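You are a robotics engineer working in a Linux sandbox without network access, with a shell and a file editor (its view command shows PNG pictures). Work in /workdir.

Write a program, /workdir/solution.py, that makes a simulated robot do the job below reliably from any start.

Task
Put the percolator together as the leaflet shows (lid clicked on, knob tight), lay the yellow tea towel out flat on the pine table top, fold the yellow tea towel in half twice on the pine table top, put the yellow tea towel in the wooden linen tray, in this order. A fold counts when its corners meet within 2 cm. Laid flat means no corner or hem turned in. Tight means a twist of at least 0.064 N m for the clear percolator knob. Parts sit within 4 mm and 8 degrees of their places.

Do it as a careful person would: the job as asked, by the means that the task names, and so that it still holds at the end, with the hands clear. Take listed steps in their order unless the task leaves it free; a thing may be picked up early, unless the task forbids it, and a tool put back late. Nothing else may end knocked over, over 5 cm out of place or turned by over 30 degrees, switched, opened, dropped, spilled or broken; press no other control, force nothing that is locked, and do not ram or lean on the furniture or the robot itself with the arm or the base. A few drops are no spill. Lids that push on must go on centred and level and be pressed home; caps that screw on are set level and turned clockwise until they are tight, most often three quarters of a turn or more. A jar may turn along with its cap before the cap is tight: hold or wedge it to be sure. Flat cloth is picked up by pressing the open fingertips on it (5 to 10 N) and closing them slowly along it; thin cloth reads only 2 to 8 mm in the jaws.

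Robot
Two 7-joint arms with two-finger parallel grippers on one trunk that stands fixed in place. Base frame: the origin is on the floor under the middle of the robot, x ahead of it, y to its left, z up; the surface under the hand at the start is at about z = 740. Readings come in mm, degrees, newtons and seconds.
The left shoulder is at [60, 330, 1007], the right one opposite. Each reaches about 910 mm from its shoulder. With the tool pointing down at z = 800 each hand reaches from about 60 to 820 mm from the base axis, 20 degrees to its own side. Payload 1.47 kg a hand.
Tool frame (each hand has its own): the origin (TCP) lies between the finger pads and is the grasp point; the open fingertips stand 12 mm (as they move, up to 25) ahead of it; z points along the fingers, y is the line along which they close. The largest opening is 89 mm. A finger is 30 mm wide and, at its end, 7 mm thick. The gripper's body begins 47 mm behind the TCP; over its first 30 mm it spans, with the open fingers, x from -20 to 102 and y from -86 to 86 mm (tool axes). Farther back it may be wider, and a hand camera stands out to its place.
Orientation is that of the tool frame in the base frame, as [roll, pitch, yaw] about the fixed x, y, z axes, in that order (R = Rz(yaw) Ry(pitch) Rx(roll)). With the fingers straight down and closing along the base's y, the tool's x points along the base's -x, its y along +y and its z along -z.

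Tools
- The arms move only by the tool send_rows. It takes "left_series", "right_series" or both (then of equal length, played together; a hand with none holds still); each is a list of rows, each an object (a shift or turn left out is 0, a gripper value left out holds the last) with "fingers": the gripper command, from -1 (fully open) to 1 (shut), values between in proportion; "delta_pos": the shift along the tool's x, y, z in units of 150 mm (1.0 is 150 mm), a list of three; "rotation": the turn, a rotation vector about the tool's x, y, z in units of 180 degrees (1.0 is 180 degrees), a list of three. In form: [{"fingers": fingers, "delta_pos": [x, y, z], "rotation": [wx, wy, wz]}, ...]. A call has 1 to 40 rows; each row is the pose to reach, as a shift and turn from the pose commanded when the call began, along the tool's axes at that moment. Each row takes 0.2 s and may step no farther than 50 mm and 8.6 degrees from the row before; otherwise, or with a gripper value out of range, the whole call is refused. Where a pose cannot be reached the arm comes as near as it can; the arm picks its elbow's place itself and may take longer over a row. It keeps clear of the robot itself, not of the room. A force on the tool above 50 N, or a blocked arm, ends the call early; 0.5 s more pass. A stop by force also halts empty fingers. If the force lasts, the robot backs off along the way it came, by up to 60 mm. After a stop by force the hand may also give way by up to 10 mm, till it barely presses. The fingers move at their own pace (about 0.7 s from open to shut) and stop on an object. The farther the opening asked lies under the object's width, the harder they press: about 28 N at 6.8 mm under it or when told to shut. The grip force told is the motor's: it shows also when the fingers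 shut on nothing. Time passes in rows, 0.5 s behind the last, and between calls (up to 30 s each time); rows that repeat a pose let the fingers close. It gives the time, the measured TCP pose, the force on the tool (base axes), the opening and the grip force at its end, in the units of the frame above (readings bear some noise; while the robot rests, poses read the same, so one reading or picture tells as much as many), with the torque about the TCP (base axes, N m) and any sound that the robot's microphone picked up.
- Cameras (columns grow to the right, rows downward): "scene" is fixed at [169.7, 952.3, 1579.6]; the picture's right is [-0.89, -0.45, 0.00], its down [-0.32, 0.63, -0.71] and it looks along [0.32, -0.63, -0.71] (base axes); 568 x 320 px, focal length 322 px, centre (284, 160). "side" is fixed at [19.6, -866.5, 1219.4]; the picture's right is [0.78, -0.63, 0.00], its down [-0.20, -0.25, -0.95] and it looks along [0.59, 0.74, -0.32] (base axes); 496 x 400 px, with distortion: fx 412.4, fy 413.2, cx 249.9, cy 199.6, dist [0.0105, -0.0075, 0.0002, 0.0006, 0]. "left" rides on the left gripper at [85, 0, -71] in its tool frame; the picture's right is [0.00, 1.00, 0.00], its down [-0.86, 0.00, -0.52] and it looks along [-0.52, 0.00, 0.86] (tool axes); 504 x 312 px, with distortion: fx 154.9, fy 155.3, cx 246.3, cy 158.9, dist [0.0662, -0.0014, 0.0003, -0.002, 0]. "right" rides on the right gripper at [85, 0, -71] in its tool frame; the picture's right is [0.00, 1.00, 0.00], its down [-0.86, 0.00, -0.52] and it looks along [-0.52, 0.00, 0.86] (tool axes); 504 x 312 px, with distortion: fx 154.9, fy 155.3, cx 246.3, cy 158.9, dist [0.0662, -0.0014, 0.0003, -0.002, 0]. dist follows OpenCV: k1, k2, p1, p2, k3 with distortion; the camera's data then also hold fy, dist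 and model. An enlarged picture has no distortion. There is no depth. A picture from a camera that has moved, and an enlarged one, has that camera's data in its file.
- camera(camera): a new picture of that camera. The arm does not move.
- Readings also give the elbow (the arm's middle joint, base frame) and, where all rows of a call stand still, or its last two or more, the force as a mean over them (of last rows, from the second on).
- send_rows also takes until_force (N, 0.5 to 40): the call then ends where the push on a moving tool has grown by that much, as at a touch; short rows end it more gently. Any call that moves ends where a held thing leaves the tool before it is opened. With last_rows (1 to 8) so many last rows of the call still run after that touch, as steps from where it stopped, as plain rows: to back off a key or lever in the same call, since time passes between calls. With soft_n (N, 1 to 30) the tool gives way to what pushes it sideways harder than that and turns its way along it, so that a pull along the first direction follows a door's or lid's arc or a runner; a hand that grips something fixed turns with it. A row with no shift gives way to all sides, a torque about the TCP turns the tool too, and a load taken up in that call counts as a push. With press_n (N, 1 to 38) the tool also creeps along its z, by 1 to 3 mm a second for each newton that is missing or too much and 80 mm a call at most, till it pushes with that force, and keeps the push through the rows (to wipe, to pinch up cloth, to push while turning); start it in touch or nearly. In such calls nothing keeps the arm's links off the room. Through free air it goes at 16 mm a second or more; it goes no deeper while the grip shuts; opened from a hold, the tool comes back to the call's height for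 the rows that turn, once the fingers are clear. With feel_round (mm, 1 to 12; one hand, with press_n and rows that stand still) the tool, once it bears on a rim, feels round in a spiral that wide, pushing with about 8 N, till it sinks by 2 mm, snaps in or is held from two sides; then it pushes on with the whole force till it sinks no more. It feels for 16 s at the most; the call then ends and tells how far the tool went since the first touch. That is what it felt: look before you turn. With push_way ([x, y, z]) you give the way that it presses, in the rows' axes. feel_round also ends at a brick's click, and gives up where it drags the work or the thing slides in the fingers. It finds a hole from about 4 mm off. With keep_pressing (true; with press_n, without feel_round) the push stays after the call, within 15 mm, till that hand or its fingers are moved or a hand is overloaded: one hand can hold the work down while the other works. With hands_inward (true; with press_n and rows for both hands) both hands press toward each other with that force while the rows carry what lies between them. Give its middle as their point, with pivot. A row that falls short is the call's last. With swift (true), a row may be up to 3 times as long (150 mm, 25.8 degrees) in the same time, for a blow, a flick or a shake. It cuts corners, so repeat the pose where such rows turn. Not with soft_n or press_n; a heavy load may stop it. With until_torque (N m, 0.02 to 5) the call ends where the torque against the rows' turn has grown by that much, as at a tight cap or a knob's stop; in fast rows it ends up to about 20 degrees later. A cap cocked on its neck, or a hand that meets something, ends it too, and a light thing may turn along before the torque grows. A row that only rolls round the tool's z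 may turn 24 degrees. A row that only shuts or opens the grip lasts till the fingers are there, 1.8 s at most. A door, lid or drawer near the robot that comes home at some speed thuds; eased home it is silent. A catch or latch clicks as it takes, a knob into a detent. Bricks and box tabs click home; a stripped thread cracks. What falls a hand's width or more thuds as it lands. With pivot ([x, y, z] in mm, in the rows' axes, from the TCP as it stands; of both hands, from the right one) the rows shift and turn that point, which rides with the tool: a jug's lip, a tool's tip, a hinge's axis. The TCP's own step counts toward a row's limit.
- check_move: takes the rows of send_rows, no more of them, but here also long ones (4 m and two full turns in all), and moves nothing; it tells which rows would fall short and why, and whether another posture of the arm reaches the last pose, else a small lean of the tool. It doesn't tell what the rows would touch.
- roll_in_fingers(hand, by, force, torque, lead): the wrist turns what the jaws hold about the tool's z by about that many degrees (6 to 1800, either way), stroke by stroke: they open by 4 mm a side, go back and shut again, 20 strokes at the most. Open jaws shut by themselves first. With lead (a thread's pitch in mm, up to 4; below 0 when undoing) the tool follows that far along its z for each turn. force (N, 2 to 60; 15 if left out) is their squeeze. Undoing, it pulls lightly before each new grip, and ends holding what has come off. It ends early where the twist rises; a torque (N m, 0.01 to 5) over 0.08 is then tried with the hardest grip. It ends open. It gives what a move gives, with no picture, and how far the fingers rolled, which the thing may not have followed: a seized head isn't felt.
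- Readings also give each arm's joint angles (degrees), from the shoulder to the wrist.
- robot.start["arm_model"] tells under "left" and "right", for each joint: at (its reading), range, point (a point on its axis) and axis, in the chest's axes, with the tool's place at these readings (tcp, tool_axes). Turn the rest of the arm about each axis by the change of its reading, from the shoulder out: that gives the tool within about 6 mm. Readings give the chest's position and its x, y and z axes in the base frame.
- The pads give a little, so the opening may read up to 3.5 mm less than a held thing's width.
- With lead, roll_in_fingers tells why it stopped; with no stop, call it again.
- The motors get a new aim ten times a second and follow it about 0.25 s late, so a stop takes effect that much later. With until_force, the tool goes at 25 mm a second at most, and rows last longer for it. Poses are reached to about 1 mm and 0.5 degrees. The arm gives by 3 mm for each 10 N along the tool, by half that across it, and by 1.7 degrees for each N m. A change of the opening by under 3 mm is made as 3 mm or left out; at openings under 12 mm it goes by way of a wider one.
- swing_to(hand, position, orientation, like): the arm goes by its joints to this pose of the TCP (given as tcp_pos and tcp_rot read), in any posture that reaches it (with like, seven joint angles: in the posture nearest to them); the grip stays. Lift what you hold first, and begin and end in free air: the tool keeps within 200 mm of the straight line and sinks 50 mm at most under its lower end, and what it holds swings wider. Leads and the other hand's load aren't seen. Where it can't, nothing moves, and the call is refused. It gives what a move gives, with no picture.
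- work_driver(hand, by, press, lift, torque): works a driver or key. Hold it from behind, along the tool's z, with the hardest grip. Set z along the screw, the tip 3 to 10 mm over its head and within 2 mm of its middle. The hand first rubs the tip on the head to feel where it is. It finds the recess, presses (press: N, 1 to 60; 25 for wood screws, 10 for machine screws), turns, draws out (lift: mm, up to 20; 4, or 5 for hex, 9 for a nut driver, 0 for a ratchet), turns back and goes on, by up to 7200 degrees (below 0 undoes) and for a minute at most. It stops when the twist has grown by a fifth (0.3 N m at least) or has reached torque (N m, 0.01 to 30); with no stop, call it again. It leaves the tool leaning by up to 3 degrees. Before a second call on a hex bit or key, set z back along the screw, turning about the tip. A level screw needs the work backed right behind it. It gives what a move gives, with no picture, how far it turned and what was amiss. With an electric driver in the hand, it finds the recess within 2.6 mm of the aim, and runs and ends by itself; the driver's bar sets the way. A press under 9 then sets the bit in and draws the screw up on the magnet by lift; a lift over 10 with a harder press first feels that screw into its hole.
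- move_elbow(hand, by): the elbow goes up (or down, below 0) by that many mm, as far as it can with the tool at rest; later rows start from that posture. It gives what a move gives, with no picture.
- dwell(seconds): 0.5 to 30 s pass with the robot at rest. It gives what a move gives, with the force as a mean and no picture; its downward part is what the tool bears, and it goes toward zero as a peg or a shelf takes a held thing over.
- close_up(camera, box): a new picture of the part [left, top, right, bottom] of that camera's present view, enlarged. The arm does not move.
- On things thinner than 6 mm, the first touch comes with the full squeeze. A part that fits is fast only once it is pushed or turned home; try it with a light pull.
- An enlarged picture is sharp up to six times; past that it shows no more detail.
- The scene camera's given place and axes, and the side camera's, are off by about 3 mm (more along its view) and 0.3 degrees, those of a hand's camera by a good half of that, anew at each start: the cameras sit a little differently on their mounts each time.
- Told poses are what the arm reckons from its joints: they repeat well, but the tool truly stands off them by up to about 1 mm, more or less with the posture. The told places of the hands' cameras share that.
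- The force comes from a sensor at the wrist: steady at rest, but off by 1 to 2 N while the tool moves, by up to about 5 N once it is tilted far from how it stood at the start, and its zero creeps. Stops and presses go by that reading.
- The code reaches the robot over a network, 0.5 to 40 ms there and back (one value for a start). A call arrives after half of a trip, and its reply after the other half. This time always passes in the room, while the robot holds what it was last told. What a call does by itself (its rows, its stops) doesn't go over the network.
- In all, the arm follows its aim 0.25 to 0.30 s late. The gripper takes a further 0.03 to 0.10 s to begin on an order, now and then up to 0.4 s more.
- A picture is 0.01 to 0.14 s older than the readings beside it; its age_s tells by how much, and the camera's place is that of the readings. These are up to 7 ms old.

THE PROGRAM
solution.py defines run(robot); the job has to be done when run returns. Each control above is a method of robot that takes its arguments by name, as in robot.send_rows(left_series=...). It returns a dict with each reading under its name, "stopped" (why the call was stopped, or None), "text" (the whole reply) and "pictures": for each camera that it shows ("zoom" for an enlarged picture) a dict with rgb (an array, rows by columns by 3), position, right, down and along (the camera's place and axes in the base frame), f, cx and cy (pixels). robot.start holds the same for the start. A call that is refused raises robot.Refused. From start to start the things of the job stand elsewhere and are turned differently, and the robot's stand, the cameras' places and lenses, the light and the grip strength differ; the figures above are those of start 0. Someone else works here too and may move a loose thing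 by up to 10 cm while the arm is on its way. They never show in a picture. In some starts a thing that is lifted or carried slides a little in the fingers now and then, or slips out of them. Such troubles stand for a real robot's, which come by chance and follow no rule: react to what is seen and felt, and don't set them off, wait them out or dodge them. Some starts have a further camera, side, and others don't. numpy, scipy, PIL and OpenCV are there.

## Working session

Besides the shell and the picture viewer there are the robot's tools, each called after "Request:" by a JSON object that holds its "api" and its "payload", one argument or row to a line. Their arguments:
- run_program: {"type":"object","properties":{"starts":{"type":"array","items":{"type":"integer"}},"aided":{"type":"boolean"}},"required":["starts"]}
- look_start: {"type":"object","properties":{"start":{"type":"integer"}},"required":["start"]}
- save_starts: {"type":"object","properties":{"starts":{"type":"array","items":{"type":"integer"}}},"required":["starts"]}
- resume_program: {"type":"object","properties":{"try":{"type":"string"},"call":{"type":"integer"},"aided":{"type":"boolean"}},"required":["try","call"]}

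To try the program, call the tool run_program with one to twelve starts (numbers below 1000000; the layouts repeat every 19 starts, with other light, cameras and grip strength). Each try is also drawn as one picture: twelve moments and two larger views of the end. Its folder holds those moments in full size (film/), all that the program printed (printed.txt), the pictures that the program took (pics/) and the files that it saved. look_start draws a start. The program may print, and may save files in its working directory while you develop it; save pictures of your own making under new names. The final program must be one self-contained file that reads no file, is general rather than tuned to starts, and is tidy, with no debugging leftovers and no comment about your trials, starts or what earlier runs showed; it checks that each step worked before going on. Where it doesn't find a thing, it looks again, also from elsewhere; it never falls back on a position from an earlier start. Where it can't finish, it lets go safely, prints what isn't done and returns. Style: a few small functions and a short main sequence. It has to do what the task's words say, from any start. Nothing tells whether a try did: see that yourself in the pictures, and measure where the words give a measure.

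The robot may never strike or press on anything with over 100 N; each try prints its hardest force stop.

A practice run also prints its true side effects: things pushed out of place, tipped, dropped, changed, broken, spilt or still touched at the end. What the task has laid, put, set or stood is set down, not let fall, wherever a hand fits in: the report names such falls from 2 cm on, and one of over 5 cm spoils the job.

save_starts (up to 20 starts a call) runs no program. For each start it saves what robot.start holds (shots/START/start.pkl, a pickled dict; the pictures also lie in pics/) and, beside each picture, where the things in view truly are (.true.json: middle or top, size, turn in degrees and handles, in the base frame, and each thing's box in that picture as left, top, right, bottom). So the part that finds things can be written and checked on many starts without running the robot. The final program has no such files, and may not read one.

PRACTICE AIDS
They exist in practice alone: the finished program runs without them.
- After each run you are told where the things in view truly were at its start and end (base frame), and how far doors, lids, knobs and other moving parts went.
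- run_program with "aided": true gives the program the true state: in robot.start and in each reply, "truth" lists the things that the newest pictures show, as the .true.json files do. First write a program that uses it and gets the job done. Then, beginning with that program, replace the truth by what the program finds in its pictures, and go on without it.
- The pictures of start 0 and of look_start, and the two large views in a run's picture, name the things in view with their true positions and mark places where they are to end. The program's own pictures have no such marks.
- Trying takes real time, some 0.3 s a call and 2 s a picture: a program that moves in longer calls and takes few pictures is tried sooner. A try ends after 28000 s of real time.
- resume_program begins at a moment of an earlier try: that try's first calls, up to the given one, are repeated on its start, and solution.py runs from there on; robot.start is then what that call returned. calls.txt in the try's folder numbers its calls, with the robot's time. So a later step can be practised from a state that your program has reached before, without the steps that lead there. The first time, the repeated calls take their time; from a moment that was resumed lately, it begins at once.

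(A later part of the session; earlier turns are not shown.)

```bash
cd /workdir && cat dev/e21.py dev/v.py dev/r.py dev/dbg.py dev/tw.py; cat mk.sh dev/mk.sh 2>/dev/null
```

```text
def cloth(tw, rounds=9, stage=0):
    a = tw.arms; tray = tw.tray
    park(a, 'right'); by_hem = False
    for _ in range(rounds):
        try:
            S = tw.look()
            if S.is_box(LONG, SHORT, 12):
                log('FOLD1'); stage = 1; park(a, 'left'); ends = tw.fold_once(S); tw.fold_again(*ends); park(a, 'right')
                tw.corner_look(ends[0] - [150, -19], 'folded'); S = tw.look(); probe(a, 'folded')
                if S.is_box(LONG / 2 + 3, SHORT / 2 + 3, 30):
                    park(a, 'left'); tw.smooth(S); park(a, 'right'); tw.corner_look(ends[0] - [150, -19], 'smoothed'); park(a, 'left'); probe(a, 'smoothed')
                    tray.find(); tray.slide(np.array([410., S.corners[:, 1].min() - 25 - TRAY_LENGTH / 2]), 90.0); park(a, 'right')
                    S = tw.look(); S.is_box(LONG / 2 + 3, SHORT / 2 + 3, 30); park(a, 'left')
                    log('AWAY'); tw.put_in(S, tray.middle, tray.yaw); park(a, 'right', 'left')
                    S = tw.look_in(tray.middle); probe(a, 'in'); park(a, 'left')
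                    S.is_box(LONG / 2 + 3, SHORT / 2 + 3, 30)
                    log('DONE', a.now['t']); return
            else:
                tw.hem_helps = not (stage or by_hem and S.mask.sum() < 0.68 * LONG * SHORT)
                stage, by_hem = 0, False
                by_hem = tw.spread(S)
        except Failed as trouble:
            log('TROUBLE', trouble); tw.let_go()
        park(a, 'right', 'left')
        if a.now['t'] > LIMIT: break
    tw.look()
BITE = 38.0; LIMIT = 400; STACK = 5.3; SET = np.array([-11., 0.])
F1 = 17.0; F2 = 16.0; BIAS = 3.0; BITE = 38.0; BITE2 = 42.0; LIMIT = 520; IN = (18, 151, 6, 6)
def run(robot):
    a = Arms(Spy(robot)); pc = Percolator(a); a.swing('left', pc.upright((400, 330), TABLE + 440)); persist(pc.calibrate)
    tray, low, high = make_room(a, pc.places['pot']); log('ZONE', np.r_[low, high], a.camera_shift['left'], a.now['t'])
    tw = Towel(a, low, high); tw.tray = tray
    if ROUNDS: cloth(tw, ROUNDS)
    park(a, 'left'); tray.find(); tray.slide(*tray.home); near_look(tw, 'right', tray.middle, 'home', 160); park(a, 'right')
ROUNDS = 10
import time as _time, pickle as _pickle
np.set_printoptions(precision=1, suppress=True, linewidth=200)
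_T0 = _time.time()
def log(*a):
    with open('log.txt', 'a') as f: print(f'[{_time.time()-_T0:5.0f}]', *a, file=f)
def say(arms, tag, *hands):
    n = arms.now
    for h in hands or HANDS:
        log(tag, 't', n['t'], h[0], arms.pose(h), 'F', arms.force(h), 'gap', arms.gap(h), n[h + '_gripper_force'], 'q', np.array(n[h + '_joint angles']).round(0).astype(int), (n['stopped'] or '')[:90], *[f'{k[:25]}: {str(v)[:110]}' for k, v in n.items() if ('reach' in k and k.startswith(h)) or 'sound' in k or 'hear' in k])
_TRUTH = {}
def truth(robot, *cams):
    for c in cams:
        r = robot.camera(camera=c)
        for t in r.get('truth', []): _TRUTH[t['name']] = t
    return _TRUTH
def corners(robot, cam='scene'):
    _TRUTH.pop('yellow tea towel', None)
    for c in (cam, 'side', 'right', 'left'):
        t = truth(robot, c).get('yellow tea towel')
        if t: break
    log('towel', np.array(t['own_corners']).astype(int).tolist(), 'open', t['lies_open'], 'top', t['top_z'])
    return np.array(t['own_corners'])
def cube(c, r):
    return np.array(c, float) + np.array([[i, j, k] for i in (-1, 1) for j in (-1, 1) for k in (-1, 1)]) * r
def snap(arms, cam, c, r):
    try:
        v = View(arms.robot.camera(camera=cam)['pictures'][cam]); return arms.robot.close_up(camera=cam, box=v.box_round(cube(c, r)))
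    except Exception as e: log('snap', e)
class Spy:
    """Keeps the truth of the newest picture."""
    def __init__(self, robot): self._r = robot; self.seen = []
    def __getattr__(self, k):
        f = getattr(self._r, k)
        if k != 'camera': return f
        def g(**kw):
            r = f(**kw); self.seen = r.get('truth', []); return r
        return g
def knob_truth(a):
    T = truth(a.robot, 'left'); log('    ', [(k[-4:], T[k]['centre'], T[k]['yaw'], T[k]['tilt'], T[k]['foot_top_z'][0]) for k in ('clear percolator knob', 'percolator lid', 'percolator pot') if k in T])
_N = [0]; _LAST = []
def mark(spots):
    if not _LAST: return
    im, px, f = _LAST
    for s in spots.values():
        for k in (-1, 1):
            c = s.pose[:2] + k * (s.gap / 2 + 3) * toward(s.pose[3] + 90); cv2.line(im, px(c - 15 * toward(s.pose[3])), px(c + 15 * toward(s.pose[3])), (0, 0, 0), 4)
    cv2.imwrite(f, im[::-1, ::-1, ::-1])
def towel_truth(arms, *cams):
    for c in cams:
        try: arms.robot.camera(camera=c)
        except Exception: continue
    return true_corners(arms)
def true_corners(arms):
    for t in arms.robot.seen:
        if t['name'] == 'yellow tea towel':
            log('   true', np.array(t['own_corners']).astype(int).tolist(), 'open', t['lies_open'], 'top', t['top_z']); return np.array(t['own_corners'])
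def draw(tw, S, tag=''):
    plan = S.plan; c = true_corners(tw.arms) if hasattr(tw.arms.robot, 'seen') else None
    _N[0] += 1
    np.savez_compressed(f'q{_N[0]:02d}_{tag}.npz', rgb=plan.rgb, seen=plan.seen, low=plan.low, zone=np.r_[tw.low, tw.high], true=c if c is not None else np.zeros(0))
    im = plan.rgb.copy()
    q = np.clip(((S.outline - plan.low) / plan.cell).round().astype(int), 0, np.array(im.shape[:2]) - 1); im[q[:, 0], q[:, 1]] = (0, 0, 255)
    px = lambda w: tuple(int(k) for k in ((w[:2] - plan.low) / plan.cell)[::-1])
    for t in S.tips: cv2.line(im, px(t.point), px(t.point + 30 * toward(t.inward)), (255, 0, 0), 2)
    for k in ([] if c is None else c): cv2.circle(im, px(k), 6, (0, 120, 0) if k[2] < 748 else (255, 0, 255), 2)
    hems = S.long_hems(); cv2.polylines(im, [np.array([px(k) for k in S.corners])], True, (255, 0, 255), 1)
    for h in hems[:1]: cv2.line(im, px(h[1].point), px(h[2].point), (0, 255, 255) if h[0] > 0.7 else (90, 90, 90), 2)
    cv2.imwrite(f'p{_N[0]:02d}_{tag}.png', im[::-1, ::-1, ::-1]); _LAST[:] = [im, px, f'p{_N[0]:02d}_{tag}.png']
    log(f'LOOK{_N[0]}', tag, 'area', round(S.mask.sum() / LONG / SHORT, 3), 'hems', [round(h[0], 2) for h in hems[:3]])
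def true_zone(a, robot, move=True):
    pc = Percolator(a); a.swing('left', pc.upright((400, 330), TABLE + 440)); persist(pc.calibrate)
    T = {t['name']: t for t in robot.start['truth']}
    a.swing('left', pose((380, 330), 1080, 45)); a.swing('right', pose((380, -330), 1080, -45))
    T.update(truth(robot, 'right', 'left'))
    a.move({'right': pose((430, -50), 1100, -20)}); T.update(truth(robot, 'right'))
    x0 = T['pine table top']['top'][0] - 405
    D = T['draining tray']; ang = np.radians(D['yaw'] + 90)
    left = min(D['centre'][1] - 135 * np.cos(ang) - 105 * abs(np.sin(ang)), T['percolator pot']['centre'][1] - 145)
    width = min(590, left - (T['pine table top']['top'][1] - 497 - 190 + 225))
    L = T['linen box']; c = np.array(L['top'][:2]); ang = L['yaw'] + 90
    g = c + toward(ang - 90) * 109.5
    yaw = a.easy_yaw('right', g, ang, 180, wrist=0)
    if move:
        a.travel({'right': pose(g, 785, yaw)}, 900, gap=45); a.fingers(['right'], 0)
        a.move({'right': pose([x0 + 180, left - width - 222], 786, yaw - ang)}, speed=100); a.fingers(['right'], 45); a.move({'right': raised(a.aim['right'], 120)})
    F = T['percolator leaflet']; c = np.array(F['centre'][:2]); foot = c[0] - 96.5; ang = F['yaw'] + 90
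    front = foot - 210 * abs(np.sin(np.radians(ang))); want = x0 + 15 + 375
    if front < want and move:
        goal = min(foot + 40, max(want, foot + 3))
        def at(x, zz): return {h: pose((x, c[1] - 30 + 110 * SIDE[h]), zz, 20 * SIDE[h]) for h in HANDS}
        x = foot - 140 * abs(np.sin(np.radians(ang))) - 30
        a.travel(at(x, 772), 950, gap=0); a.move(at(goal - 13, 772), speed=50); a.move(at(goal - 30, 950))
        front = goal
    tw = Towel(a, (x0, left - width), (front, left)); log('zone', tw.low, tw.high); tw.tray = np.array([x0 + 180, left - width - 112.5])
    return tw
def jaws(a, h, tag, r=38):
    v = a.picture(h, cube(a.place(h) - [0, 0, 25], r) * [1, 1, 1]); _N[0] += 1
    cv2.imwrite(f'j{_N[0]:02d}_{tag}.png', v.rgb[..., ::-1])
def near_look(tw, h, xy, tag, half=90):
    a = tw.arms; low, high = np.array(xy[:2]) - half, np.array(xy[:2]) + half
    plan = Plan([a.picture(h, patch(low, high, TABLE))], low, high, TABLE + 1, 0.5); c = true_corners(a); _N[0] += 1
    cv2.imwrite(f'j{_N[0]:02d}_{tag}.png', plan.rgb[::-1, ::-1, ::-1]); return c
def rect(S):
    box = cv2.boxPoints(cv2.minAreaRect(S.outline.astype(np.float32)))
    box = box[np.argsort(box[:, 0])]
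    near, far = [p[np.argsort(-p[:, 1])] for p in (box[:2], box[2:])]
    def snap(p):
        t = min(S.tips, key=lambda t: norm(t.point - p)); return t.point if norm(t.point - p) < 25 else p
    return np.array([snap(p) for p in (*near, *far)])   # near left, near right, far left, far right
def side(a, xy, tag, r=150):
    for cam in ('side', 'scene'):
        try: v = View(a.robot.camera(camera=cam)['pictures'][cam], 0); im = a.robot.close_up(camera=cam, box=v.box_round(cube(xy, r)))['pictures']['zoom']['rgb']
        except Exception: continue
        _N[0] += 1; cv2.imwrite(f'j{_N[0]:02d}_{tag}.png', im[..., ::-1]); return
def room_truth(a, front, right, drainer):
    a.robot.camera(camera='left'); T = {t['name']: t for t in a.robot.seen}; o = []
    if 'pine table top' in T: t = T['pine table top']['top']; o += [front - t[0] + 405, right - t[1] + 497]
    log('ROOM', *[round(k) for k in o], drainer)
def probe(a, tag, *hands, r=45):
    for c in ('scene', 'side', 'right', 'left'):
        try: a.robot.camera(camera=c)
        except Exception: continue
        t = [t for t in a.robot.seen if t['name'] == 'yellow tea towel']
        if t: break
    c = np.array(t[0]['own_corners']) if t else np.zeros((4, 3))
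    log('P', tag.ljust(8), '<%d>' % round(np.linalg.norm(c[:, None] - c, axis=2).max()), ' '.join(','.join(str(int(k)) for k in p).ljust(13) for p in t[0]['own_corners']) if t else '', '|', *[f"{h[0]} {','.join(str(int(k)) for k in a.place(h))} g{a.gap(h):.1f} F{a.force(h)[2]:.0f} T{a.now[h + '_ft_torque'][0]:.2f},{a.now[h + '_ft_torque'][1]:.2f}" for h in hands])
    for h in hands: jaws(a, h, tag + '_' + h[0], r)
#!/bin/bash
cd /workdir/dev; cat p0_head.py p1_arms.py p2_view.py p3_parts_see.py p4_towel_see.py dbg.py "$@" > ../solution.py; cd ..; python3 -c "import solution"; date
```

```bash
cd /workdir && cat dev/p2_view.py dev/p4_towel_see.py dev/p7_room.py
```

```text
# ---------------------------------------------------------------- pictures

class View:
    """A picture with its camera."""

    def __init__(self, picture, shift):
        self.rgb = picture["rgb"]
        self.eye = np.array(picture["position"], float) + shift
        self.axes = np.array([picture["right"], picture["down"], picture["along"]], float)
        self.focal = np.array([picture["f"], picture.get("fy", picture["f"])], float)
        self.centre = np.array([picture["cx"], picture["cy"]], float)
        self.dist = np.array(picture.get("dist", np.zeros(5)), float)
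        self.size = np.array(self.rgb.shape[1::-1])

    def project(self, points):
        local = (np.asarray(points, float) - self.eye) @ self.axes.T
        depth = np.maximum(local[..., 2], 1e-3)
        x, y = local[..., 0] / depth, local[..., 1] / depth
        k1, k2, p1, p2, _ = self.dist
        r2 = np.minimum(x * x + y * y, 9.0)
        gain = 1 + k1 * r2 + k2 * r2 * r2
        bent = np.stack([x * gain + 2 * p1 * x * y + p2 * (r2 + 2 * x * x),
                         y * gain + p1 * (r2 + 2 * y * y) + 2 * p2 * x * y], -1)
        return bent * self.focal + self.centre - 0.5

    def rays(self, pixels):
        flat = (np.asarray(pixels, float).reshape(-1, 1, 2) + 0.5 - self.centre) / self.focal
        flat = cv2.undistortPoints(flat, np.eye(3), self.dist).reshape(-1, 2)
        return np.c_[flat, np.ones(len(flat))] @ self.axes

    def on_level(self, pixels, z):
        rays = self.rays(pixels)
        return self.eye + rays * ((z - self.eye[2]) / rays[:, 2:])

    def box_round(self, points):
        """The part of the picture that holds these points."""
        pixels = self.project(points).reshape(-1, 2)
        low = np.clip(pixels.min(0), 0, self.size - 30)
        return [int(round(edge)) for edge in np.r_[low, np.clip(pixels.max(0), low + 30, self.size)]]


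def patch(low, high, z):
    return np.array([[x, y, z] for x in (low[0], high[0]) for y in (low[1], high[1])])


def circle(middle, radius):
    return middle + np.c_[radius * toward(np.arange(0, 360, 30)).T, np.zeros(12)]


def lab_of(rgb, blur=0.8):
    """Lightness, redness and yellowness."""
    return cv2.cvtColor(cv2.GaussianBlur(rgb.astype(np.float32) / 255.0, (0, 0), blur), cv2.COLOR_RGB2Lab)


def disc(radius):
    size = 2 * int(round(radius)) + 1
    return cv2.getStructuringElement(cv2.MORPH_ELLIPSE, (size, size))


def morph(mask, how, radius):
    return cv2.morphologyEx(mask.astype(np.uint8), how, disc(radius)) > 0


def largest(mask, weight=None):
    labels, count = ndimage.label(mask)
    if not count:
        return mask
    return labels == 1 + np.argmax(ndimage.sum(mask if weight is None else weight, labels, range(1, count + 1)))


class Plan:
    """What some views show of a level, drawn from above; rows run along x, columns along y."""

    def __init__(self, views, low, high, z, cell=1.0):
        self.low, self.cell = np.array(low, float), cell
        self.xy = np.stack(np.meshgrid(*[np.arange(a, b, cell) for a, b in zip(low, high)], indexing="ij"), -1)
        points = np.dstack([self.xy, np.full(self.xy.shape[:2], z)])
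        self.rgb = np.zeros(self.xy.shape[:2] + (3,), np.uint8)
        self.seen = np.zeros(self.xy.shape[:2], bool)
        for view in views:
            pixels = view.project(points).astype(np.float32)
            inside = ((pixels >= 0) & (pixels <= view.size - 1)).all(-1)
            self.rgb[inside] = cv2.remap(view.rgb, pixels, None, cv2.INTER_LINEAR)[inside]
            self.seen |= inside

    def outline(self, mask):
        """The mask's border, anticlockwise, a point for each millimetre."""
        loops, _ = cv2.findContours(mask.astype(np.uint8), cv2.RETR_EXTERNAL, cv2.CHAIN_APPROX_NONE)
        loop = max(loops, key=len)[:, 0, ::-1] * self.cell + self.low
        loop = ndimage.gaussian_filter1d(loop, 1.5, axis=0, mode="wrap")
        if cv2.contourArea(loop.astype(np.float32), oriented=True) < 0:
            loop = loop[::-1]
        run = np.r_[0, np.cumsum(np.linalg.norm(np.diff(loop, axis=0), axis=1))]
        return np.stack([np.interp(np.arange(0, run[-1]), run, c) for c in loop.T], -1)


# ---------------------------------------------------------------- seeing the towel

LONG, SHORT = 435.0, 340.0
Tip = collections.namedtuple("Tip", "point inward angle")


def local_mean(values, where, reach):
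    """The mean of the values round each cell, over the marked cells alone."""
    where = where.astype(np.float32)
    total, weight = 1e-6 * np.median(values[where > 0]), 1e-6
    for width, share in ((reach, 1.0), (3 * reach, 0.01)):
        total = total + share * cv2.GaussianBlur(values * where, (0, 0), width)
        weight = weight + share * cv2.GaussianBlur(where, (0, 0), width)
    return total / weight


def sharpness(lab, wood):
    """How much the colour changes at each cell, measured against the grain of the wood."""
    slopes = np.dstack(np.gradient(lab, axis=(0, 1)))
    for _ in range(3):
        spread = np.cov(slopes[wood].T) + 0.008 * np.eye(6)
        sharp = np.sqrt(np.einsum("...i,ij,...j", slopes, np.linalg.inv(spread), slopes, optimize=True))
        wood = wood & (sharp < 4.5)
    return sharp


def towel_mask(plan, allowed):
    """Where the plan shows the towel: what lies round its yellow squares and is walled off from the wood."""
    lab = lab_of(plan.rgb)
    light, red, yellow = np.moveaxis(lab, -1, 0)
    usable = morph(plan.seen & allowed, cv2.MORPH_ERODE, 1)
    woody = usable & (red > np.percentile(red[usable], 80))
    red0, yellow0 = np.median(red[woody]), np.median(yellow[woody])
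    gold = usable & (yellow > yellow0 + max(11.0, 0.4 * (np.percentile(yellow[usable], 99.7) - yellow0)))
    gold = morph(gold & (red < 0.3 * yellow), cv2.MORPH_OPEN, 2)
    far = ndimage.distance_transform_edt(~gold)
    bare = usable & (far > 30) & (yellow > 0.4 * yellow0) & (red > 0.4 * red0)
    if not gold.any() or bare.sum() < 500:
        return gold
    walls = morph(sharpness(lab, bare) > 6.0, cv2.MORPH_CLOSE, 1)
    rooms, _ = ndimage.label(~walls & usable & ~morph(gold, cv2.MORPH_CLOSE, 17))
    wood = np.isin(rooms, rooms[(bare & (far > 38) | (far > 65)) & (rooms > 0)])
    light0, red0, yellow0 = (local_mean(c, wood & (yellow > 0.3 * yellow0), 8) for c in (light, red, yellow))
    shade = (light < light0 - 2) & (red * yellow0 > (red0 + 1) * yellow)
    mask = morph(usable & (far < 65) & ~wood & ~shade & (red > -0.3 * yellow - 6), cv2.MORPH_OPEN, 2)
    mask = largest(morph(ndimage.binary_fill_holes(morph(mask, cv2.MORPH_CLOSE, 3)), cv2.MORPH_OPEN, 3), gold)
    return morph(morph(mask, cv2.MORPH_CLOSE, 11), cv2.MORPH_ERODE, 1)


def tips_of(outline, arm=32):
    """The outline's pointed places."""
    back, ahead = np.roll(outline, arm, 0) - outline, np.roll(outline, -arm, 0) - outline
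    angle = (np.degrees(np.arctan2(back[:, 1], back[:, 0]) - np.arctan2(ahead[:, 1], ahead[:, 0]))) % 360
    tips = []
    for i in np.flatnonzero((angle == ndimage.minimum_filter1d(angle, arm + 1, mode="wrap")) & (angle < 140)):
        sides = [outline[(i + way * np.arange(7, arm + 12)) % len(outline)] for way in (1, -1)]
        ways = [unit(s[len(s) // 2:].mean(0) - s[:len(s) // 2].mean(0)) for s in sides]
        point, opening = outline[i], (heading(ways[1]) - heading(ways[0])) % 360
        if 50 < opening < 130:
            run = np.linalg.solve(np.c_[ways[0], -ways[1]], sides[1].mean(0) - sides[0].mean(0))
            meeting = sides[0].mean(0) + run[0] * ways[0]
            point = meeting if norm(meeting - point) < 9 else point
        tips.append(Tip(point, heading(ways[0]) + opening / 2, opening))
    return tips


def corners_of(outline):
    """Where the outline's four sides meet: near left, near right, far right, far left."""
    box = cv2.boxPoints(cv2.minAreaRect(outline.astype(np.float32)))
    box = box[np.argsort([(heading(p - box.mean(0)) - 90) % 360 for p in box])]
    lines = []
    for a, b in zip(box, np.roll(box, -1, 0)):
        along, inward = ((outline - a) @ toward(heading(b - a) + turn) for turn in (0, 90))
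        side = outline[(np.abs(along / norm(b - a) - 0.5) < 0.38) & (inward < 35)]
        if len(side) < 30:
            return box
        dx, dy, x, y = cv2.fitLine(side.astype(np.float32), cv2.DIST_HUBER, 0, 0.01, 0.01).ravel()
        lines.append([-dy, dx, dx * y - dy * x])
    pairs = np.stack([np.roll(lines, 1, 0), lines], 1)
    return np.linalg.solve(pairs[..., :2], pairs[..., 2:])[..., 0]


class Sight:
    """The towel as it lies: its outline, its tips, and the way its checks run."""

    def __init__(self, plan, allowed):
        self.plan, self.mask = plan, towel_mask(plan, allowed)
        if self.mask.sum() < 3000:
            raise Failed("the towel was not found")
        self.outline = plan.outline(self.mask)
        self.corners = corners_of(self.outline)
        self.missing = np.linalg.norm(self.outline[:, None] - self.corners, axis=2).min(0)
        inside = allowed & plan.seen
        inside[[0, -1]] = inside[:, [0, -1]] = False
        inside = morph(inside, cv2.MORPH_ERODE, 4)
        self.tips = [tip for tip in tips_of(self.outline) if self.at(inside, tip.point)]
        down, across = np.gradient(lab_of(plan.rgb, 1.5)[..., 2])
        slope = (down + 1j * across) * morph(self.mask, cv2.MORPH_ERODE, 4)
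        fourfold = slope ** 4 / (np.abs(slope) ** 2 + 1e-9)
        fourfold = ndimage.gaussian_filter(fourfold.real, 9) + 1j * ndimage.gaussian_filter(fourfold.imag, 9)
        self.grain = self.mask * fourfold / (np.abs(fourfold) + 1e-12)

    def at(self, field, points):
        cells = np.clip(np.rint(points - self.plan.low).astype(int), 0, np.array(field.shape) - 1)
        return field[cells[..., 0], cells[..., 1]]

    def with_grain(self, points, direction):
        """1 where the checks at these points run along this direction, -1 where they run aslant."""
        return float(np.mean(self.at(self.grain, points) * np.exp(-4j * np.radians(direction))).real)

    def squareness(self, tip):
        """How much a tip looks like one of the towel's own corners, up to 1."""
        return self.with_grain(tip.point + 28 * toward(tip.inward), tip.inward + 45) - abs(tip.angle - 90) / 45

    def is_box(self, width, depth, slack):
        """Whether it lies square before the robot with this size, nothing missing and nothing sticking out."""
        sides = np.roll(self.corners, -1, 0) - self.corners
        sizes = np.linalg.norm(sides, axis=1) - [width, depth, width, depth]
        askew = max(abs(wrap(heading(side), 90.0)) for side in sides)
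        shape = self.corners.astype(np.float32)
        stray = max(abs(cv2.pointPolygonTest(shape, point.tolist(), True)) for point in self.outline[::3])
        missing = self.missing.max()
        log('   box', width, depth, 'sizes', sizes, 'askew', round(askew), 'stray', round(stray, 1), 'missing', round(missing, 1)) if np.abs(sizes).max() < 50 else 0  #DBG
        return max(np.abs(sizes).max(), stray, missing) < slack and askew < 15

    def long_hems(self):
        """Pairs of tips that a long hem on top seems to join: (score, left tip, right tip, way into the cloth)."""
        found = []
        for a, b in itertools.permutations(self.tips, 2):
            run = b.point - a.point
            if run[1] < 0 and 350 < norm(run) < 460:
                normal = toward(heading(run) + 90)
                normal *= np.sign(normal @ (toward(a.inward) + toward(b.inward)))
                strip = a.point + np.linspace(0.12, 0.88, 30)[:, None] * run + 24 * normal
                ends = sum(max(0.0, self.squareness(tip)) for tip in (a, b))
                found.append((self.with_grain(strip, heading(run)) - abs(norm(run) - LONG) / 400 + 0.1 * ends,
                              a, b, heading(normal)))
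        return sorted(found, key=lambda hem: -hem[0])


# ---------------------------------------------------------------- making room

TRAY_LENGTH, TRAY_WIDTH, TRAY_RIM = 285.0, 225.0, TABLE + 45.0


def rectangle(length, width):
    """A closed line that runs clockwise."""
    return np.array([[1, 1], [1, -1], [-1, -1], [-1, 1], [1, 1]]) * [length / 2, width / 2]


def placed(points, middle, yaw):
    return middle + points @ np.array([toward(yaw), toward(yaw + 90)])


def best_match(plan, tone, lines, yaws):
    """Where lines with the higher tone on their left suit the plan best: (score up to 1, middle, yaw)."""
    slope = np.array(np.gradient(cv2.GaussianBlur(tone, (0, 0), 0.8)))
    slope *= morph(plan.seen, cv2.MORPH_ERODE, 3) / (np.hypot(*slope) + 0.03)
    edges = [edge for line in lines for edge in zip(line, line[1:])]
    points = np.concatenate([np.linspace(a, b, int(norm(b - a))) for a, b in edges]) / plan.cell
    normals = np.concatenate([[toward(heading(b - a) + 90)] * int(norm(b - a)) for a, b in edges])
    margin = int(np.linalg.norm(points, axis=1).max()) + 1
    found = []
    for yaw in yaws:
        stencil = np.zeros((2 * margin + 1, 2 * margin + 1, 2), np.float32)
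        np.add.at(stencil, tuple(np.rint(placed(points, margin, yaw)).astype(int).T), placed(normals, 0, yaw) / len(points))
        scores = sum(cv2.filter2D(slope[k], -1, stencil[..., k], borderType=cv2.BORDER_CONSTANT) for k in (0, 1))
        found.append((scores.max(), plan.xy.reshape(-1, 2)[scores.argmax()], yaw))
    return max(found, key=lambda match: match[0])


def steepest(plan, axis):
    """Where the pine's warm colour sets in along x (axis 0) or y (axis 1)."""
    tone = lab_of(plan.rgb)[..., 1:].sum(-1)
    across = np.ma.median(np.ma.array(tone, mask=~plan.seen), axis=1 - axis).filled(np.nan)
    rise = np.nan_to_num(ndimage.gaussian_filter1d(across, 1.5, order=1, mode="nearest"))
    if rise.max() < 1.2:
        raise Failed("the table's edge was not found")
    log('   edge', axis, round(rise.max(), 1))  #DBG
    return plan.low[axis] + plan.cell * rise.argmax()


def see_table(view):
    """The table's front and right edges, and the draining tray's right end."""
    front = steepest(Plan([view], (140, -350), (340, 150), TABLE, 2.0), 0) + 4
    right = steepest(Plan([view], (front + 420, -650), (front + 560, -300), TABLE, 2.0), 1)
    plan = Plan([view], (front, right + 200), (front + 400, 480), TABLE + 8, 2.0)
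    _, red, yellow = np.moveaxis(lab_of(plan.rgb), -1, 0)
    teal = largest(morph((red < -7) & (yellow < 18), cv2.MORPH_OPEN, 3))
    if teal.sum() < 1500:
        raise Failed("the draining tray was not found")
    return front, right, plan.xy[teal][:, 1].min()


def see_leaflet(view):
    """The middle of the leaflet's foot, and how far its nearer end stands out before that."""
    plan = Plan([view], (480, -400), (800, 450), TABLE, 2.0)
    score, foot, yaw = best_match(plan, paleness(plan.rgb), [np.array([[0, 210], [0, -210]])], np.arange(-25.0, 25.0))
    log('   leaflet', round(score, 2), foot, yaw)  #DBG
    if score < 0.4:
        raise Failed("the leaflet was not found")
    return foot, 210 * abs(toward(yaw)[1])


def see_tray(view, low, high, yaw=0.0):
    """The linen tray's rim is darker than the table, and the walls inside are darker again."""
    plan = Plan([view], low, high, TRAY_RIM, 2.0)
    lines = [rectangle(TRAY_LENGTH - less, TRAY_WIDTH - less) for less in (0, 12)]
    return best_match(plan, np.log(plan.rgb.mean(-1, dtype=np.float32) + 25), lines, round(yaw) + np.arange(-60.0, 60.0))


def park(arms, *hands):
    goals = {h: pose((330, 450 * SIDE[h]), TABLE + 340, 70 * SIDE[h]) for h in hands}
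    arms.travel(goals, TABLE + 260, gap=OPEN)
    for hand, goal in goals.items():
        arms.swing(hand, goal)


def survey(arms, see):
    """Look over the whole table, from one place after another till `see` finds what it seeks."""
    def look(stand):
        arms.travel({"left": pose(stand, TABLE + 400, 0, (-10, 0))}, TABLE + 260, gap=OPEN)
        return see(arms.picture("left", patch((140, -650), (780, 480), TABLE)))

    stands = itertools.cycle(((400, 0), (370, 90), (440, -40), (350, 20)))
    return persist(lambda: look(next(stands)))


def push_leaflet(arms, wanted):
    """Push the leaflet back a little with shut fingers if it stands nearer than wanted; returns where it then begins."""
    def at(x, height):
        return {h: pose((x, foot[1] - 30 + 110 * SIDE[h]), TABLE + 32 + height, 20 * SIDE[h]) for h in HANDS}

    foot, slant = survey(arms, see_leaflet)
    if foot[0] - slant < wanted - 8:
        start, end = foot[0] - 0.7 * slant - 32, np.clip(wanted, foot[0], foot[0] + 38) - 3
        park(arms, "left")
        arms.travel(at(start, 55), TABLE + 210, gap=0)
        touched = arms.move(at(start, 0), speed=25, until_force=3)
        height = arms.place("left")[2] - TABLE - 27 if touched else 0.0
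        arms.move(at(start, height))
        arms.move(at(end - 13 + 0.5 * height, height), speed=25, until_force=20)
        arms.move(at(end - 35, 180))
        park(arms, "left", "right")
        foot, slant = survey(arms, see_leaflet)
    return foot[0] - slant


class Tray:
    """The right hand's work on the linen tray."""

    def __init__(self, arms, near):
        self.arms, self.middle, self.yaw = arms, near, 0.0
        self.find()
        self.home = self.middle, self.yaw

    def find(self):
        """Measure its place from straight above; returns the picture."""
        for shift in ((0, 0), (0, 0), (0, 150), (0, 0), (60, -120), (0, 0)):
            near = self.middle + shift
            out = unit(near - self.arms.shoulder["right"])
            self.arms.travel({"right": pose(near - 59 * out, TABLE + 310, heading(out) - 180, 18 * out)}, TABLE + 260, gap=OPEN)
            view = self.arms.picture("right", patch(near - 240, near + 240, TRAY_RIM))
            score, middle, yaw = see_tray(view, near - 260, near + 260, self.yaw)
            log('TRAY', round(score, 2), middle, yaw, *[np.r_[middle - t['centre'][:2], yaw - t['yaw'] - 90] for t in self.arms.robot.seen if 'linen tray' in t['name']])  #DBG
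            if score > 0.33:
                self.middle, self.yaw = middle, yaw
                if norm(middle - near) < 45:
                    return view
        raise Failed("the linen tray was not found")

    def drag(self, middle, yaw):
        """Slide it by its right wall; returns whether the hand had hold of that."""
        arms = self.arms
        start, *way = (pose(xy + (TRAY_WIDTH / 2 - 3) * toward(turn - 90), TRAY_RIM + 6, turn - 180)
                       for xy, turn in zip(np.linspace(self.middle, middle, 7), np.linspace(self.yaw, yaw, 7)))
        arms.travel({"right": raised(start, 32)}, TABLE + 200, gap=34)
        arms.move({"right": start}, speed=25, until_force=5)
        held = arms.place("right")[2] < start[2] + 6
        if held:
            arms.fingers(["right"], 0)
            held = 2 < arms.gap("right") < 10
        say(arms, 'wall', 'right')  #DBG
        if held:
            arms.move({"right": way}, speed=80, spin=25)
            self.middle, self.yaw = middle, yaw
        arms.fingers(["right"], 30)
        arms.move({"right": raised(arms.aim["right"], 60)}, speed=100)
        return held

    def slide(self, middle, yaw, first=False):
        """Bring it to this place. On the first slide, its home is where the hand truly took it from."""
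        for _ in range(5):
            held = self.drag(middle, yaw)
            self.find()
            if first and not held:
                self.home = self.middle, self.yaw
            elif first and norm(self.middle - middle) > 25:
                self.home = self.home[0] + self.middle - middle, self.home[1]
            first = first and not held
            if norm(self.middle - middle) < 15 and abs(self.yaw - yaw) < 6:
                return
        raise Failed("the linen tray could not be slid to its place")


def make_room(arms, pot):
    """Slide the linen tray aside; returns it, and the corners of the part of the table that is then clear."""
    park(arms, "left", "right")
    front, edge, drainer = survey(arms, see_table)
    room_truth(arms, front, edge, drainer)  #DBG
    left = min(drainer, pot[1] - 145)
    right = max(min(left - 590, -355), edge + 62)
    near = survey(arms, lambda view: see_tray(view, (front - 30, edge - 100), (front + 520, drainer)))[1]
    park(arms, "left")
    tray = Tray(arms, near)
    tray.slide(np.array([front + 180, right - TRAY_WIDTH / 2]), 0.0, first=True)
    park(arms, "right")
    return tray, (front, right), (push_leaflet(arms, max(front + 15, 270) + 372), left)
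```

```bash
cd /workdir && cat dev/p3_parts_see.py dev/p5_percolator.py; cat dev/e50.py dev/e51.py; cat ev.py bl.sh
```

```text
# ---------------------------------------------------------------- seeing round parts

# A part's round edges: radius, height over its foot, and 1 where the pale side is the inner one.
RINGS = {"pot": [(40.9, 125, -1)],
         "stem": [(25.2, 1, 1)],
         "tip": [(2.85, 128, 1)],
         "basket": [(36.2, 40, 1), (33.5, 40, -1), (4.2, 40, -1)],
         "spreader": [(37.2, 2, 1), (4.2, 12, -1)],
         "lid": [(45.1, 8, 1), (11.75, 25, -1)],
         "knob": [(17.35, 19.4, 1)]}
RINGS.update({"lid on": RINGS["lid"], "lid's rim": RINGS["lid"][:1]})


def paleness(rgb):
    """Steel and glass are pale in all three colours; wood and the teal tray lack one."""
    return np.log(rgb.min(-1).astype(np.float32) + 25.0)


def ring_scores(views, rings, low, high, z, cell):
    """How well each place suits the foot of a part with these rings, from -1 to 1."""
    margin = int(50 / cell)
    total = 0.0
    for radius, height, sign in rings:
        plan = Plan(views, np.subtract(low, margin * cell), np.add(high, margin * cell), z + height, cell)
        slope = np.array(np.gradient(cv2.GaussianBlur(paleness(plan.rgb), (0, 0), 0.7)))
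        slope *= morph(plan.seen, cv2.MORPH_ERODE, 3) / (np.hypot(*slope) + 0.03)
        out = np.mgrid[-margin:margin + 1, -margin:margin + 1] * cell
        far = np.hypot(*out) + 1e-6
        band = np.exp(-0.5 * ((far - radius) / (0.6 * cell)) ** 2)
        total = total - sign * sum(cv2.filter2D(s, -1, o / far * band / band.sum()) for s, o in zip(slope, out))
    inner = np.s_[margin:-margin, margin:-margin]
    return plan.xy[inner], total[inner] / len(rings)


def best_places(views, rings, z, count=2):
    """The places on the table's left half that suit these rings best."""
    xy, scores = ring_scores(views, rings, (190, 20), (760, 640), z, 1.5)
    peaks = scores == ndimage.maximum_filter(scores, 25)
    return [np.r_[place, z] for place in xy[peaks][np.argsort(-scores[peaks])[:count]]]


def ring_edges(view, ring, foot, reach):
    """The rays through the sharpest change of tone along each spoke of a ring."""
    radius, height, sign = ring
    spokes = toward(np.arange(0, 360, 5 if radius > 6 else 15)).T
    radii = radius + np.linspace(-reach, reach, 41)
    points = foot + np.dstack([radii[:, None, None] * spokes, np.full((len(radii), len(spokes)), height)])
    tones = cv2.remap(view.rgb.min(-1).astype(np.float32), view.project(points).astype(np.float32), None,
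                      cv2.INTER_LINEAR, borderMode=cv2.BORDER_REPLICATE)
    change = -sign * ndimage.gaussian_filter1d(tones, 2.5, axis=0, order=1, mode="nearest")
    return points[change.argmax(0), np.arange(len(spokes))] - view.eye


def fit_rings(view, rings, near, reach=12.0, level=False, drops=(0.0,)):
    """The foot of a part near this place, and the share of its edges that bear it out.

    Unless its `level` is known, the size of the rings tells how far away it is."""
    maps = [ring_scores([view], rings, near[:2] - reach, near[:2] + reach, near[2] - drop, 0.8) for drop in drops]
    best = np.argmax([scores.max() for _, scores in maps])
    xy, scores = maps[best]
    foot = np.r_[xy.reshape(-1, 2)[scores.argmax()], near[2] - drops[best]]
    for width in (2.0, 1.2, 1.2):
        edges = [ring_edges(view, ring, foot, width) for ring in rings]

        def misses(guess):
            z = near[2] if level else guess[2]
            return np.concatenate([
                np.linalg.norm(view.eye[:2] + rays[:, :2] * (z + height - view.eye[2]) / rays[:, 2:] - guess[:2], axis=1)
                - radius for rays, (radius, height, _) in zip(edges, rings)])

        fit = least_squares(misses, foot, loss="cauchy", f_scale=0.25)
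        foot = np.r_[fit.x[:2], near[2] if level else fit.x[2]]
    return foot, float(np.mean(np.abs(fit.fun) < 0.45))


# ---------------------------------------------------------------- the percolator

# In the leaflet's order: width in the jaws, height of the fingertips over the part's foot,
# the part's own height, and the height of its foot over the table once it is set in.
PARTS = {"stem": (8.0, 85.0, 128.0, 4.0),
         "basket": (13.5, 12.0, 40.0, 74.0),
         "spreader": (16.0, 3.5, 12.0, 114.0),
         "lid": (32.0, 15.0, 25.0, 119.0),
         "knob": (40.0, 8.0, 29.0, 137.0)}
OVER_POT = TABLE + 200.0


class Percolator:
    """The left hand's work on the percolator."""

    def __init__(self, arms):
        self.arms = arms
        self.places = {}

    def upright(self, xy, z, wrist=150.0):
        return pose(xy, z, self.arms.yaw_for("left", xy, wrist))

    def measure(self, name, near, reach=12.0, level=False, drops=(0.0,)):
        radius, height, _ = RINGS[name][0]
        shown = np.concatenate([circle(near + [0, 0, height - drop], radius + reach) for drop in drops])
        foot, share = fit_rings(self.arms.picture("left", shown), RINGS[name], near, reach, level, drops)
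        log('   seen', name, foot, round(share, 2), 'near', near, [(t['centre'], t['tilt']) for t in self.arms.robot.seen if name in t['name']])  #DBG
        return foot, share

    def look_down(self, xy, height):
        """Bring the camera straight over a place."""
        goal = self.upright(xy, height)
        goal[:2] += 72.0 * toward(goal[3])
        self.arms.travel({"left": goal}, max(height, OVER_POT))

    def likely_places(self, name):
        """Where it was last seen, then the best matches in pictures from several sides."""
        if name in self.places:
            yield self.places[name]
        z = TABLE + {"pot": 0.0, "lid on": PARTS["lid"][3]}.get(name, 4.0)
        for stand in ((400, 330), (340, 180), (380, 500)):
            self.arms.travel({"left": self.upright(stand, TABLE + 440)}, OVER_POT + 100)
            views = [self.arms.picture("left", patch((x, stand[1] - 250), (x + 290, stand[1] + 250), z + 40))
                     for x in (450, 200)]
            for other in PARTS.keys() - self.places.keys() - {name}:
                self.places[other] = best_places(views, RINGS[other], TABLE + 4.0)[0]
            yield from best_places(views, RINGS[name], z)

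    def find(self, name, height=TABLE + 165):
        for near in self.likely_places(name):
            self.look_down(near, height)
            foot, share = self.measure(name, near, level=name == "knob")
            if share > 0.7 and abs(foot[2] - near[2]) < 10:
                self.places[name] = foot
                return foot
        raise Failed(f"the percolator's {name} was not found")

    def calibrate(self):
        """Learn how the camera sits on the hand, from the pot's rim seen from opposite sides."""
        pot, seen = self.find("pot", OVER_POT + 60), []
        for wrist in (-30.0, 150.0):
            self.arms.travel({"left": self.upright(pot, OVER_POT + 60, wrist)}, OVER_POT + 60)
            seen.append(self.measure("pot", pot))
        (first, share), (second, other_share) = seen
        shift = np.r_[(first - second)[:2] / 2, TABLE - (first + second)[2] / 2]
        if min(share, other_share) < 0.7 or norm(shift) > 12:
            raise Failed("the pot's rim was not seen clearly")
        self.arms.camera_shift["left"] += self.arms.axes("left").T @ shift
        self.places["pot"] = second + shift
        log('shift', self.arms.camera_shift['left'])  #DBG

    def pick(self, name):
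        """Grip a part; returns how far its foot hangs under the TCP."""
        arms, (width, tips, tall, _) = self.arms, PARTS[name]
        foot = self.find(name)
        hang = tips + fingertip(width)
        grip = self.upright(foot, foot[2] + hang)
        arms.travel({"left": raised(grip, tall - tips + 14)}, TABLE + 165, gap=width + 14)
        seen, share = self.measure(name, foot)
        if share < 0.5 or norm(seen - foot) > 7:
            raise Failed(f"the {name} is no longer where it was")
        arms.move({"left": grip}, speed=25, until_force=6)
        if arms.place("left")[2] < grip[2] + 4:
            arms.fingers(["left"], 0)
        say(arms, name + ' held', 'left')  #DBG
        self.check_hold(name)
        return arms.place("left")[2] - foot[2]

    def holds(self, name):
        return abs(self.arms.gap("left") - PARTS[name][0]) < 4

    def check_hold(self, name):
        if not self.holds(name):
            raise Failed(f"the percolator's {name} is not in the hand")

    def target(self, name, height):
        """The axis that the part has to go down on."""
        if name == "knob":
            self.places.setdefault("lid on", self.places["pot"] + [0, 0, PARTS["lid"][3]])
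            return self.find("lid on", height)
        pot = self.find("pot", height)
        if name in ("basket", "spreader"):
            return self.stem_tip(pot)
        return pot

    def stem_tip(self, pot):
        tip, share = self.measure("tip", np.r_[pot[:2], TABLE + PARTS["stem"][3]], reach=6.0, level=True)
        return tip if share > 0.6 else pot

    def lower(self, name, hang):
        """Carry the part over the pot and lower it to its seat; returns whether it got there."""
        arms, seat = self.arms, TABLE + PARTS[name][3]
        height = max(seat + 30, TABLE + 155) + hang
        axis = self.target(name, max(height, OVER_POT))
        self.check_hold(name)
        arms.travel({"left": self.upright(axis, height)}, height, speed=120)
        offset = np.array([0.0, 0.0, -hang])
        if name != "knob":
            foot, share = self.measure(name, arms.place("left") + offset, reach=7.0, drops=np.arange(-2.0, 32.0, 2.0))
            offset = foot - arms.place("left") if share > 0.5 else offset
        self.check_hold(name)
        home = self.upright(axis - offset, seat - offset[2])
        arms.move({"left": raised(home, height - home[2])})
        touched = arms.move({"left": raised(home, -4)}, speed=25, until_force=5)
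        say(arms, f'down {offset} high {arms.place("left")[2] - home[2]:.1f}', 'left')  #DBG
        if touched and arms.place("left")[2] > home[2] + 3.5 and name == "knob":
            arms.fingers(["left"], [0], press_n=8, feel_round=3)
        self.check_hold(name)
        return touched and arms.place("left")[2] < home[2] + (24 if name == "knob" else 3.5)

    def click_lid(self):
        for force in (14, 22, 30, 38):
            self.arms.fingers(["left"], [0] * 7, press_n=force)
            say(self.arms, f'pressed {force}', 'left')  #DBG
            if "snap" in str(self.arms.now.get("heard")):
                return

    def regrip_knob(self, stand):
        """Grip the knob afresh, a little toward the pot's first stand so that the pot does not wander."""
        arms, (width, tips, _, seat) = self.arms, PARTS["knob"]
        height = TABLE + seat + tips + 3 + fingertip(width)
        arms.fingers(["left"], width + 20)
        arms.move({"left": self.upright(self.places["lid on"], height)})
        axis, share = self.measure("lid's rim", self.places["lid on"], reach=8.0, level=True)
        axis = self.places["lid on"] = axis if share > 0.5 else self.places["lid on"]
        arms.move({"left": self.upright(axis + np.clip(0.4 * (stand - axis), -2.5, 2.5), height)})
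        arms.fingers(["left"], 0)
        self.check_hold("knob")

    def twist(self, angle, spin, press, **options):
        """Turn clockwise, pressing down so that the pot stays; returns the turn that was made."""
        arms = self.arms
        arms.fingers(["left"], [0, 0], press_n=press)
        yaw = arms.aim["left"][3]
        arms.move({"left": turned(arms.aim["left"], -angle)}, spin=spin, press_n=press, **options)
        say(arms, f'turn {arms.now["left_ft_torque"]}', 'left'); knob_truth(arms)  #DBG
        return yaw - arms.aim["left"][3]

    def is_tight(self):
        """Draw the knob on in small turns, and read the twist at rest."""
        for _ in range(4):
            self.twist(3.0, spin=8, press=22)
            if self.arms.now["left_ft_torque"][2] > 0.22:
                return True
        return False

    def screw_knob(self):
        total, stand = 0.0, self.places["lid on"]
        for _ in range(20):
            self.regrip_knob(stand)
            total += self.twist(75.0, spin=25, press=14, until_torque=0.14)
            if (self.arms.now["stopped"] or self.arms.now["left_ft_torque"][2] > 0.12) and self.is_tight():
                if total > 250:
                    return
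                total += self.twist(-30.0, spin=25, press=14)
        raise Failed("the percolator's knob did not get tight")

    def let_go(self, name):
        self.arms.fingers(["left"], PARTS[name][0] + 14)
        self.arms.move({"left": raised(self.arms.aim["left"], 45)}, speed=120)

    def put_back(self, name, hang):
        """Stand the part where it was taken from, if the hand still has it."""
        if self.holds(name):
            stand = self.upright(self.places[name], self.places[name][2] + hang)
            self.arms.travel({"left": raised(stand, 40)}, OVER_POT + 60)
            self.arms.move({"left": raised(stand, -4)}, speed=25, until_force=4)
        self.let_go(name)

    def is_home(self, name):
        pot, seat = self.places["pot"], TABLE + PARTS[name][3]
        self.look_down(pot, OVER_POT + 10)
        foot, share = self.measure("tip" if name == "stem" else name, np.r_[pot[:2], seat], level=name == "stem")
        return share > 0.6 and norm((foot - pot)[:2]) < 10 and abs(foot[2] - seat) < 4

    def fit(self, name):
        hang = self.pick(name)
        try:
            if not any(self.lower(name, hang) for _ in range(4)):
                raise Failed(f"the percolator's {name} does not go in")
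        except Failed:
            self.put_back(name, hang)
            raise
        if name == "lid":
            self.click_lid()
        if name != "knob":
            self.let_go(name)
            if not self.is_home(name):
                raise Failed(f"the percolator's {name} does not sit in its place")


def persist(step, *arguments, tries=4):
    """Do a step, and begin it anew where it fails."""
    for left in reversed(range(tries)):
        try:
            return step(*arguments)
        except Failed as trouble:
            log('TROUBLE', trouble)  #DBG
            if not left:
                raise


def assemble_percolator(arms):
    percolator = Percolator(arms)
    arms.swing("left", percolator.upright((400, 330), TABLE + 440))
    persist(percolator.calibrate)
    for name in PARTS:
        persist(percolator.fit, name)
    percolator.screw_knob()
    percolator.let_go("knob")


def run(robot):
    a = arms = Arms(Spy(robot)); tw = Towel(a, (214, -390), (642, 200)); a.camera_shift['left'] = np.array([0.8, 0, 0.3])
    sight = tw.look(); park(a, 'left')
    _, _, right, left = sight.corners; log(sight.corners.ravel())
    along = unit(left - right)
    inward, gaps = heading(along) + 90, np.r_[np.linspace(60, 14, 12), 5, 5, 5]
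    points = {"left": left - 26 * along + 52 * toward(inward), "right": right + 26 * along + 52 * toward(inward)}
    strokes = {h: np.array([scoop_pose(points[h], inward, inward - 180 + 270 * SIDE[h], gap) for gap in gaps]) for h in HANDS}
    tw.touch_down({h: Spot(strokes[h][0], gaps[0], np.zeros(2)) for h in HANDS}, 24)
    probe(arms, 'down', *HANDS, r=36)
    for h in HANDS: strokes[h][:, 2] += arms.aim[h][2] - strokes[h][0, 2] - 0.3 * (fingertip(gaps) - fingertip(gaps[0]))
    for i, j in ((0, 4), (4, 8), (8, 15)):
        series = {}
        for hand, stroke in strokes.items():
            st = np.r_[stroke[1:], stroke[-1:]][i:j].copy(); st[:, 2] += arms.aim[hand][2] - stroke[i, 2]
            series[hand + "_series"] = arms.rows(hand, st, np.where(gaps < 13, 0.0, gaps)[i:j])
        arms.call("send_rows", HANDS, **series, press_n=24); probe(arms, 's%d' % j, *HANDS, r=36)
    arms.call("send_rows", HANDS, **{h + "_series": arms.rows(h, [raised(arms.aim[h], 10 * k) for k in (1, 2, 3, 4, 4)], [None] * 5) for h in HANDS})
    probe(arms, 'lift', *HANDS, r=36)
def run(robot):
    a = arms = Arms(Spy(robot)); self = Towel(a, (214, -390), (642, 200)); middle, yaw = np.array([414., -294.6]), 88.
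    left, right = arms.aim["left"][:2], arms.aim["right"][:2]
    start, span, angle = (left + right) / 2, norm(left - right), heading(left - right)
    wall = middle + 5 * toward(yaw) - TRAY_WIDTH / 2 * toward(yaw - 90)
    def at(run, height, lean=0.0): return pair(wall + run * toward(yaw - 90), height, span, yaw, lean, 180)
    self.carry_both([pair(start - [40, 0], 120, span, angle, 0, 180)], 110); probe(a, 'up', 'left', r=60)
    self.carry_both([pair(start - [100, 0], 200, span, angle, 0, 180)], 110); probe(a, 'up2', 'left', r=60); side(a, np.r_[start - [100, 0], 850], 'up2', 100)
    self.carry_both([at(-45, 230, -15)], 110); a.wait(1.0); probe(a, 'hang')
    for k, st in enumerate(((-45, 170, -15), (20, 155), (70, 120), (130, 75), (165, 42))):
        self.carry_both([at(*st)], 90); probe(a, 'st%d' % k)
        if k in (1, 2, 3): side(a, np.r_[wall + [30, 0], 810], 'st%d' % k, 100)
#!/usr/bin/env python3
# ev.py RUN [thumb width] [starts] : one line of events per start + montage m0.png of the plans
import sys,glob,re,cv2,numpy as np
w=int(sys.argv[2]) if len(sys.argv)>2 else 270; rows=[]; per=1900//w
for d in sorted(glob.glob(f'runs/{sys.argv[1]}_start*')):
    s=d.split('start')[1]
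    if len(sys.argv)>3 and s not in sys.argv[3].split(','): continue
    o=[]
    for l in open(d+'/log.txt'):
        l=l[8:].strip()
        if l.startswith('shut'): o.append(l.split()[3]+re.search(r'gap (\S+)',l).group(1))
        elif l.startswith('LOOK'): o.append('|'+l[4:].replace(' area ',' ').replace(' hems ',' ').replace(', ',' ').replace(' []',''))
        elif l.startswith('box'): o.append('<'+re.sub(r'\.\d|sizes|askew|stray|missing','',l[12:]).replace('  ',' ').replace('  ',' ').replace('[ ','[').strip()+'>')
        elif l.startswith('true'):
            c=np.array(eval(l[5:l.index('open')])); s2=np.sort(np.linalg.norm(c[:,None,:2]-c[None,:,:2],axis=2),axis=1)
            if 'open True' in l: o.append('{open}')
        elif l.startswith('P '):
            w_=l.split(); c=np.array([[int(k) for k in p.split(',')] for p in w_[3:7]]) if len(w_)>6 else np.zeros((4,3),int)
            if w_[1]=='half':
                near=[int(np.argsort(np.linalg.norm(c-p,axis=1))[1]) for p in c]; o.append('half{'+' '.join('%d,%d'%tuple((c[i]-c[j])[:2]*(1 if c[i,2]>c[j,2] else -1)) for i,j in sorted(enumerate(near),key=lambda k:-c[k[0],1]) if i<j)+'}')
            else: c=c[np.argsort(c[:,2],kind='stable')]; o.append(w_[1]+w_[2]+'{'+' '.join('%d,%d,%d'%tuple(p-c[0]) for p in c[1:])+'}')
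        elif l.startswith('TRAY') or l.startswith('ROOM') or l.startswith('HEM'): pass
        elif l.startswith('WIDTH'): o.append('W'+'/'.join(l.split()[1:4]))
        elif l.startswith('LIFT'): o.append(l)
        elif l[:3].isupper() and l[:3].isalpha(): o.append(re.sub(' +',' ',re.sub(r'array|[(),]|q \[.*?\]|\.\d|stopped in row|send_rows','',l))[:150].replace('the towel ','').replace('TROUBLE is','!').replace('[ ','['))
    print('==',s,' '.join(o))
    ims=[]
    for f in sorted(glob.glob(d+'/p[0-9]*.png')):
        i=cv2.imread(f); k=min(w/i.shape[1],int(w*0.72)/i.shape[0],w/400); i=cv2.resize(i,None,fx=k,fy=k,interpolation=cv2.INTER_AREA)[:int(w*.72),:w]; i=cv2.copyMakeBorder(i,0,int(w*.72)-i.shape[0],0,w-i.shape[1],0,value=(70,70,70)); cv2.putText(i,s+':'+f.split('/')[-1][1:-4],(2,12),0,0.42,(0,0,0),1); ims.append(i)
    for k in range(0,len(ims),per): rows.append(np.hstack((ims[k:k+per]+[np.zeros_like(ims[0])]*per)[:per]))
if rows: cv2.imwrite('m0.png',np.vstack(rows))
#!/bin/bash
# bl.sh cols width : log + montage of the newest run
d=$(ls -d runs/* | tail -1); grep -vE "^\[ *[0-9]+\] (shut|   box|   true|LOOK|   seen)" $d/log.txt | cut -c9-170; ls $d/j*.png >/dev/null 2>&1 && python3 dev/mont.py m0.png ${1:-6} ${2:-260} $d/j*.png
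```

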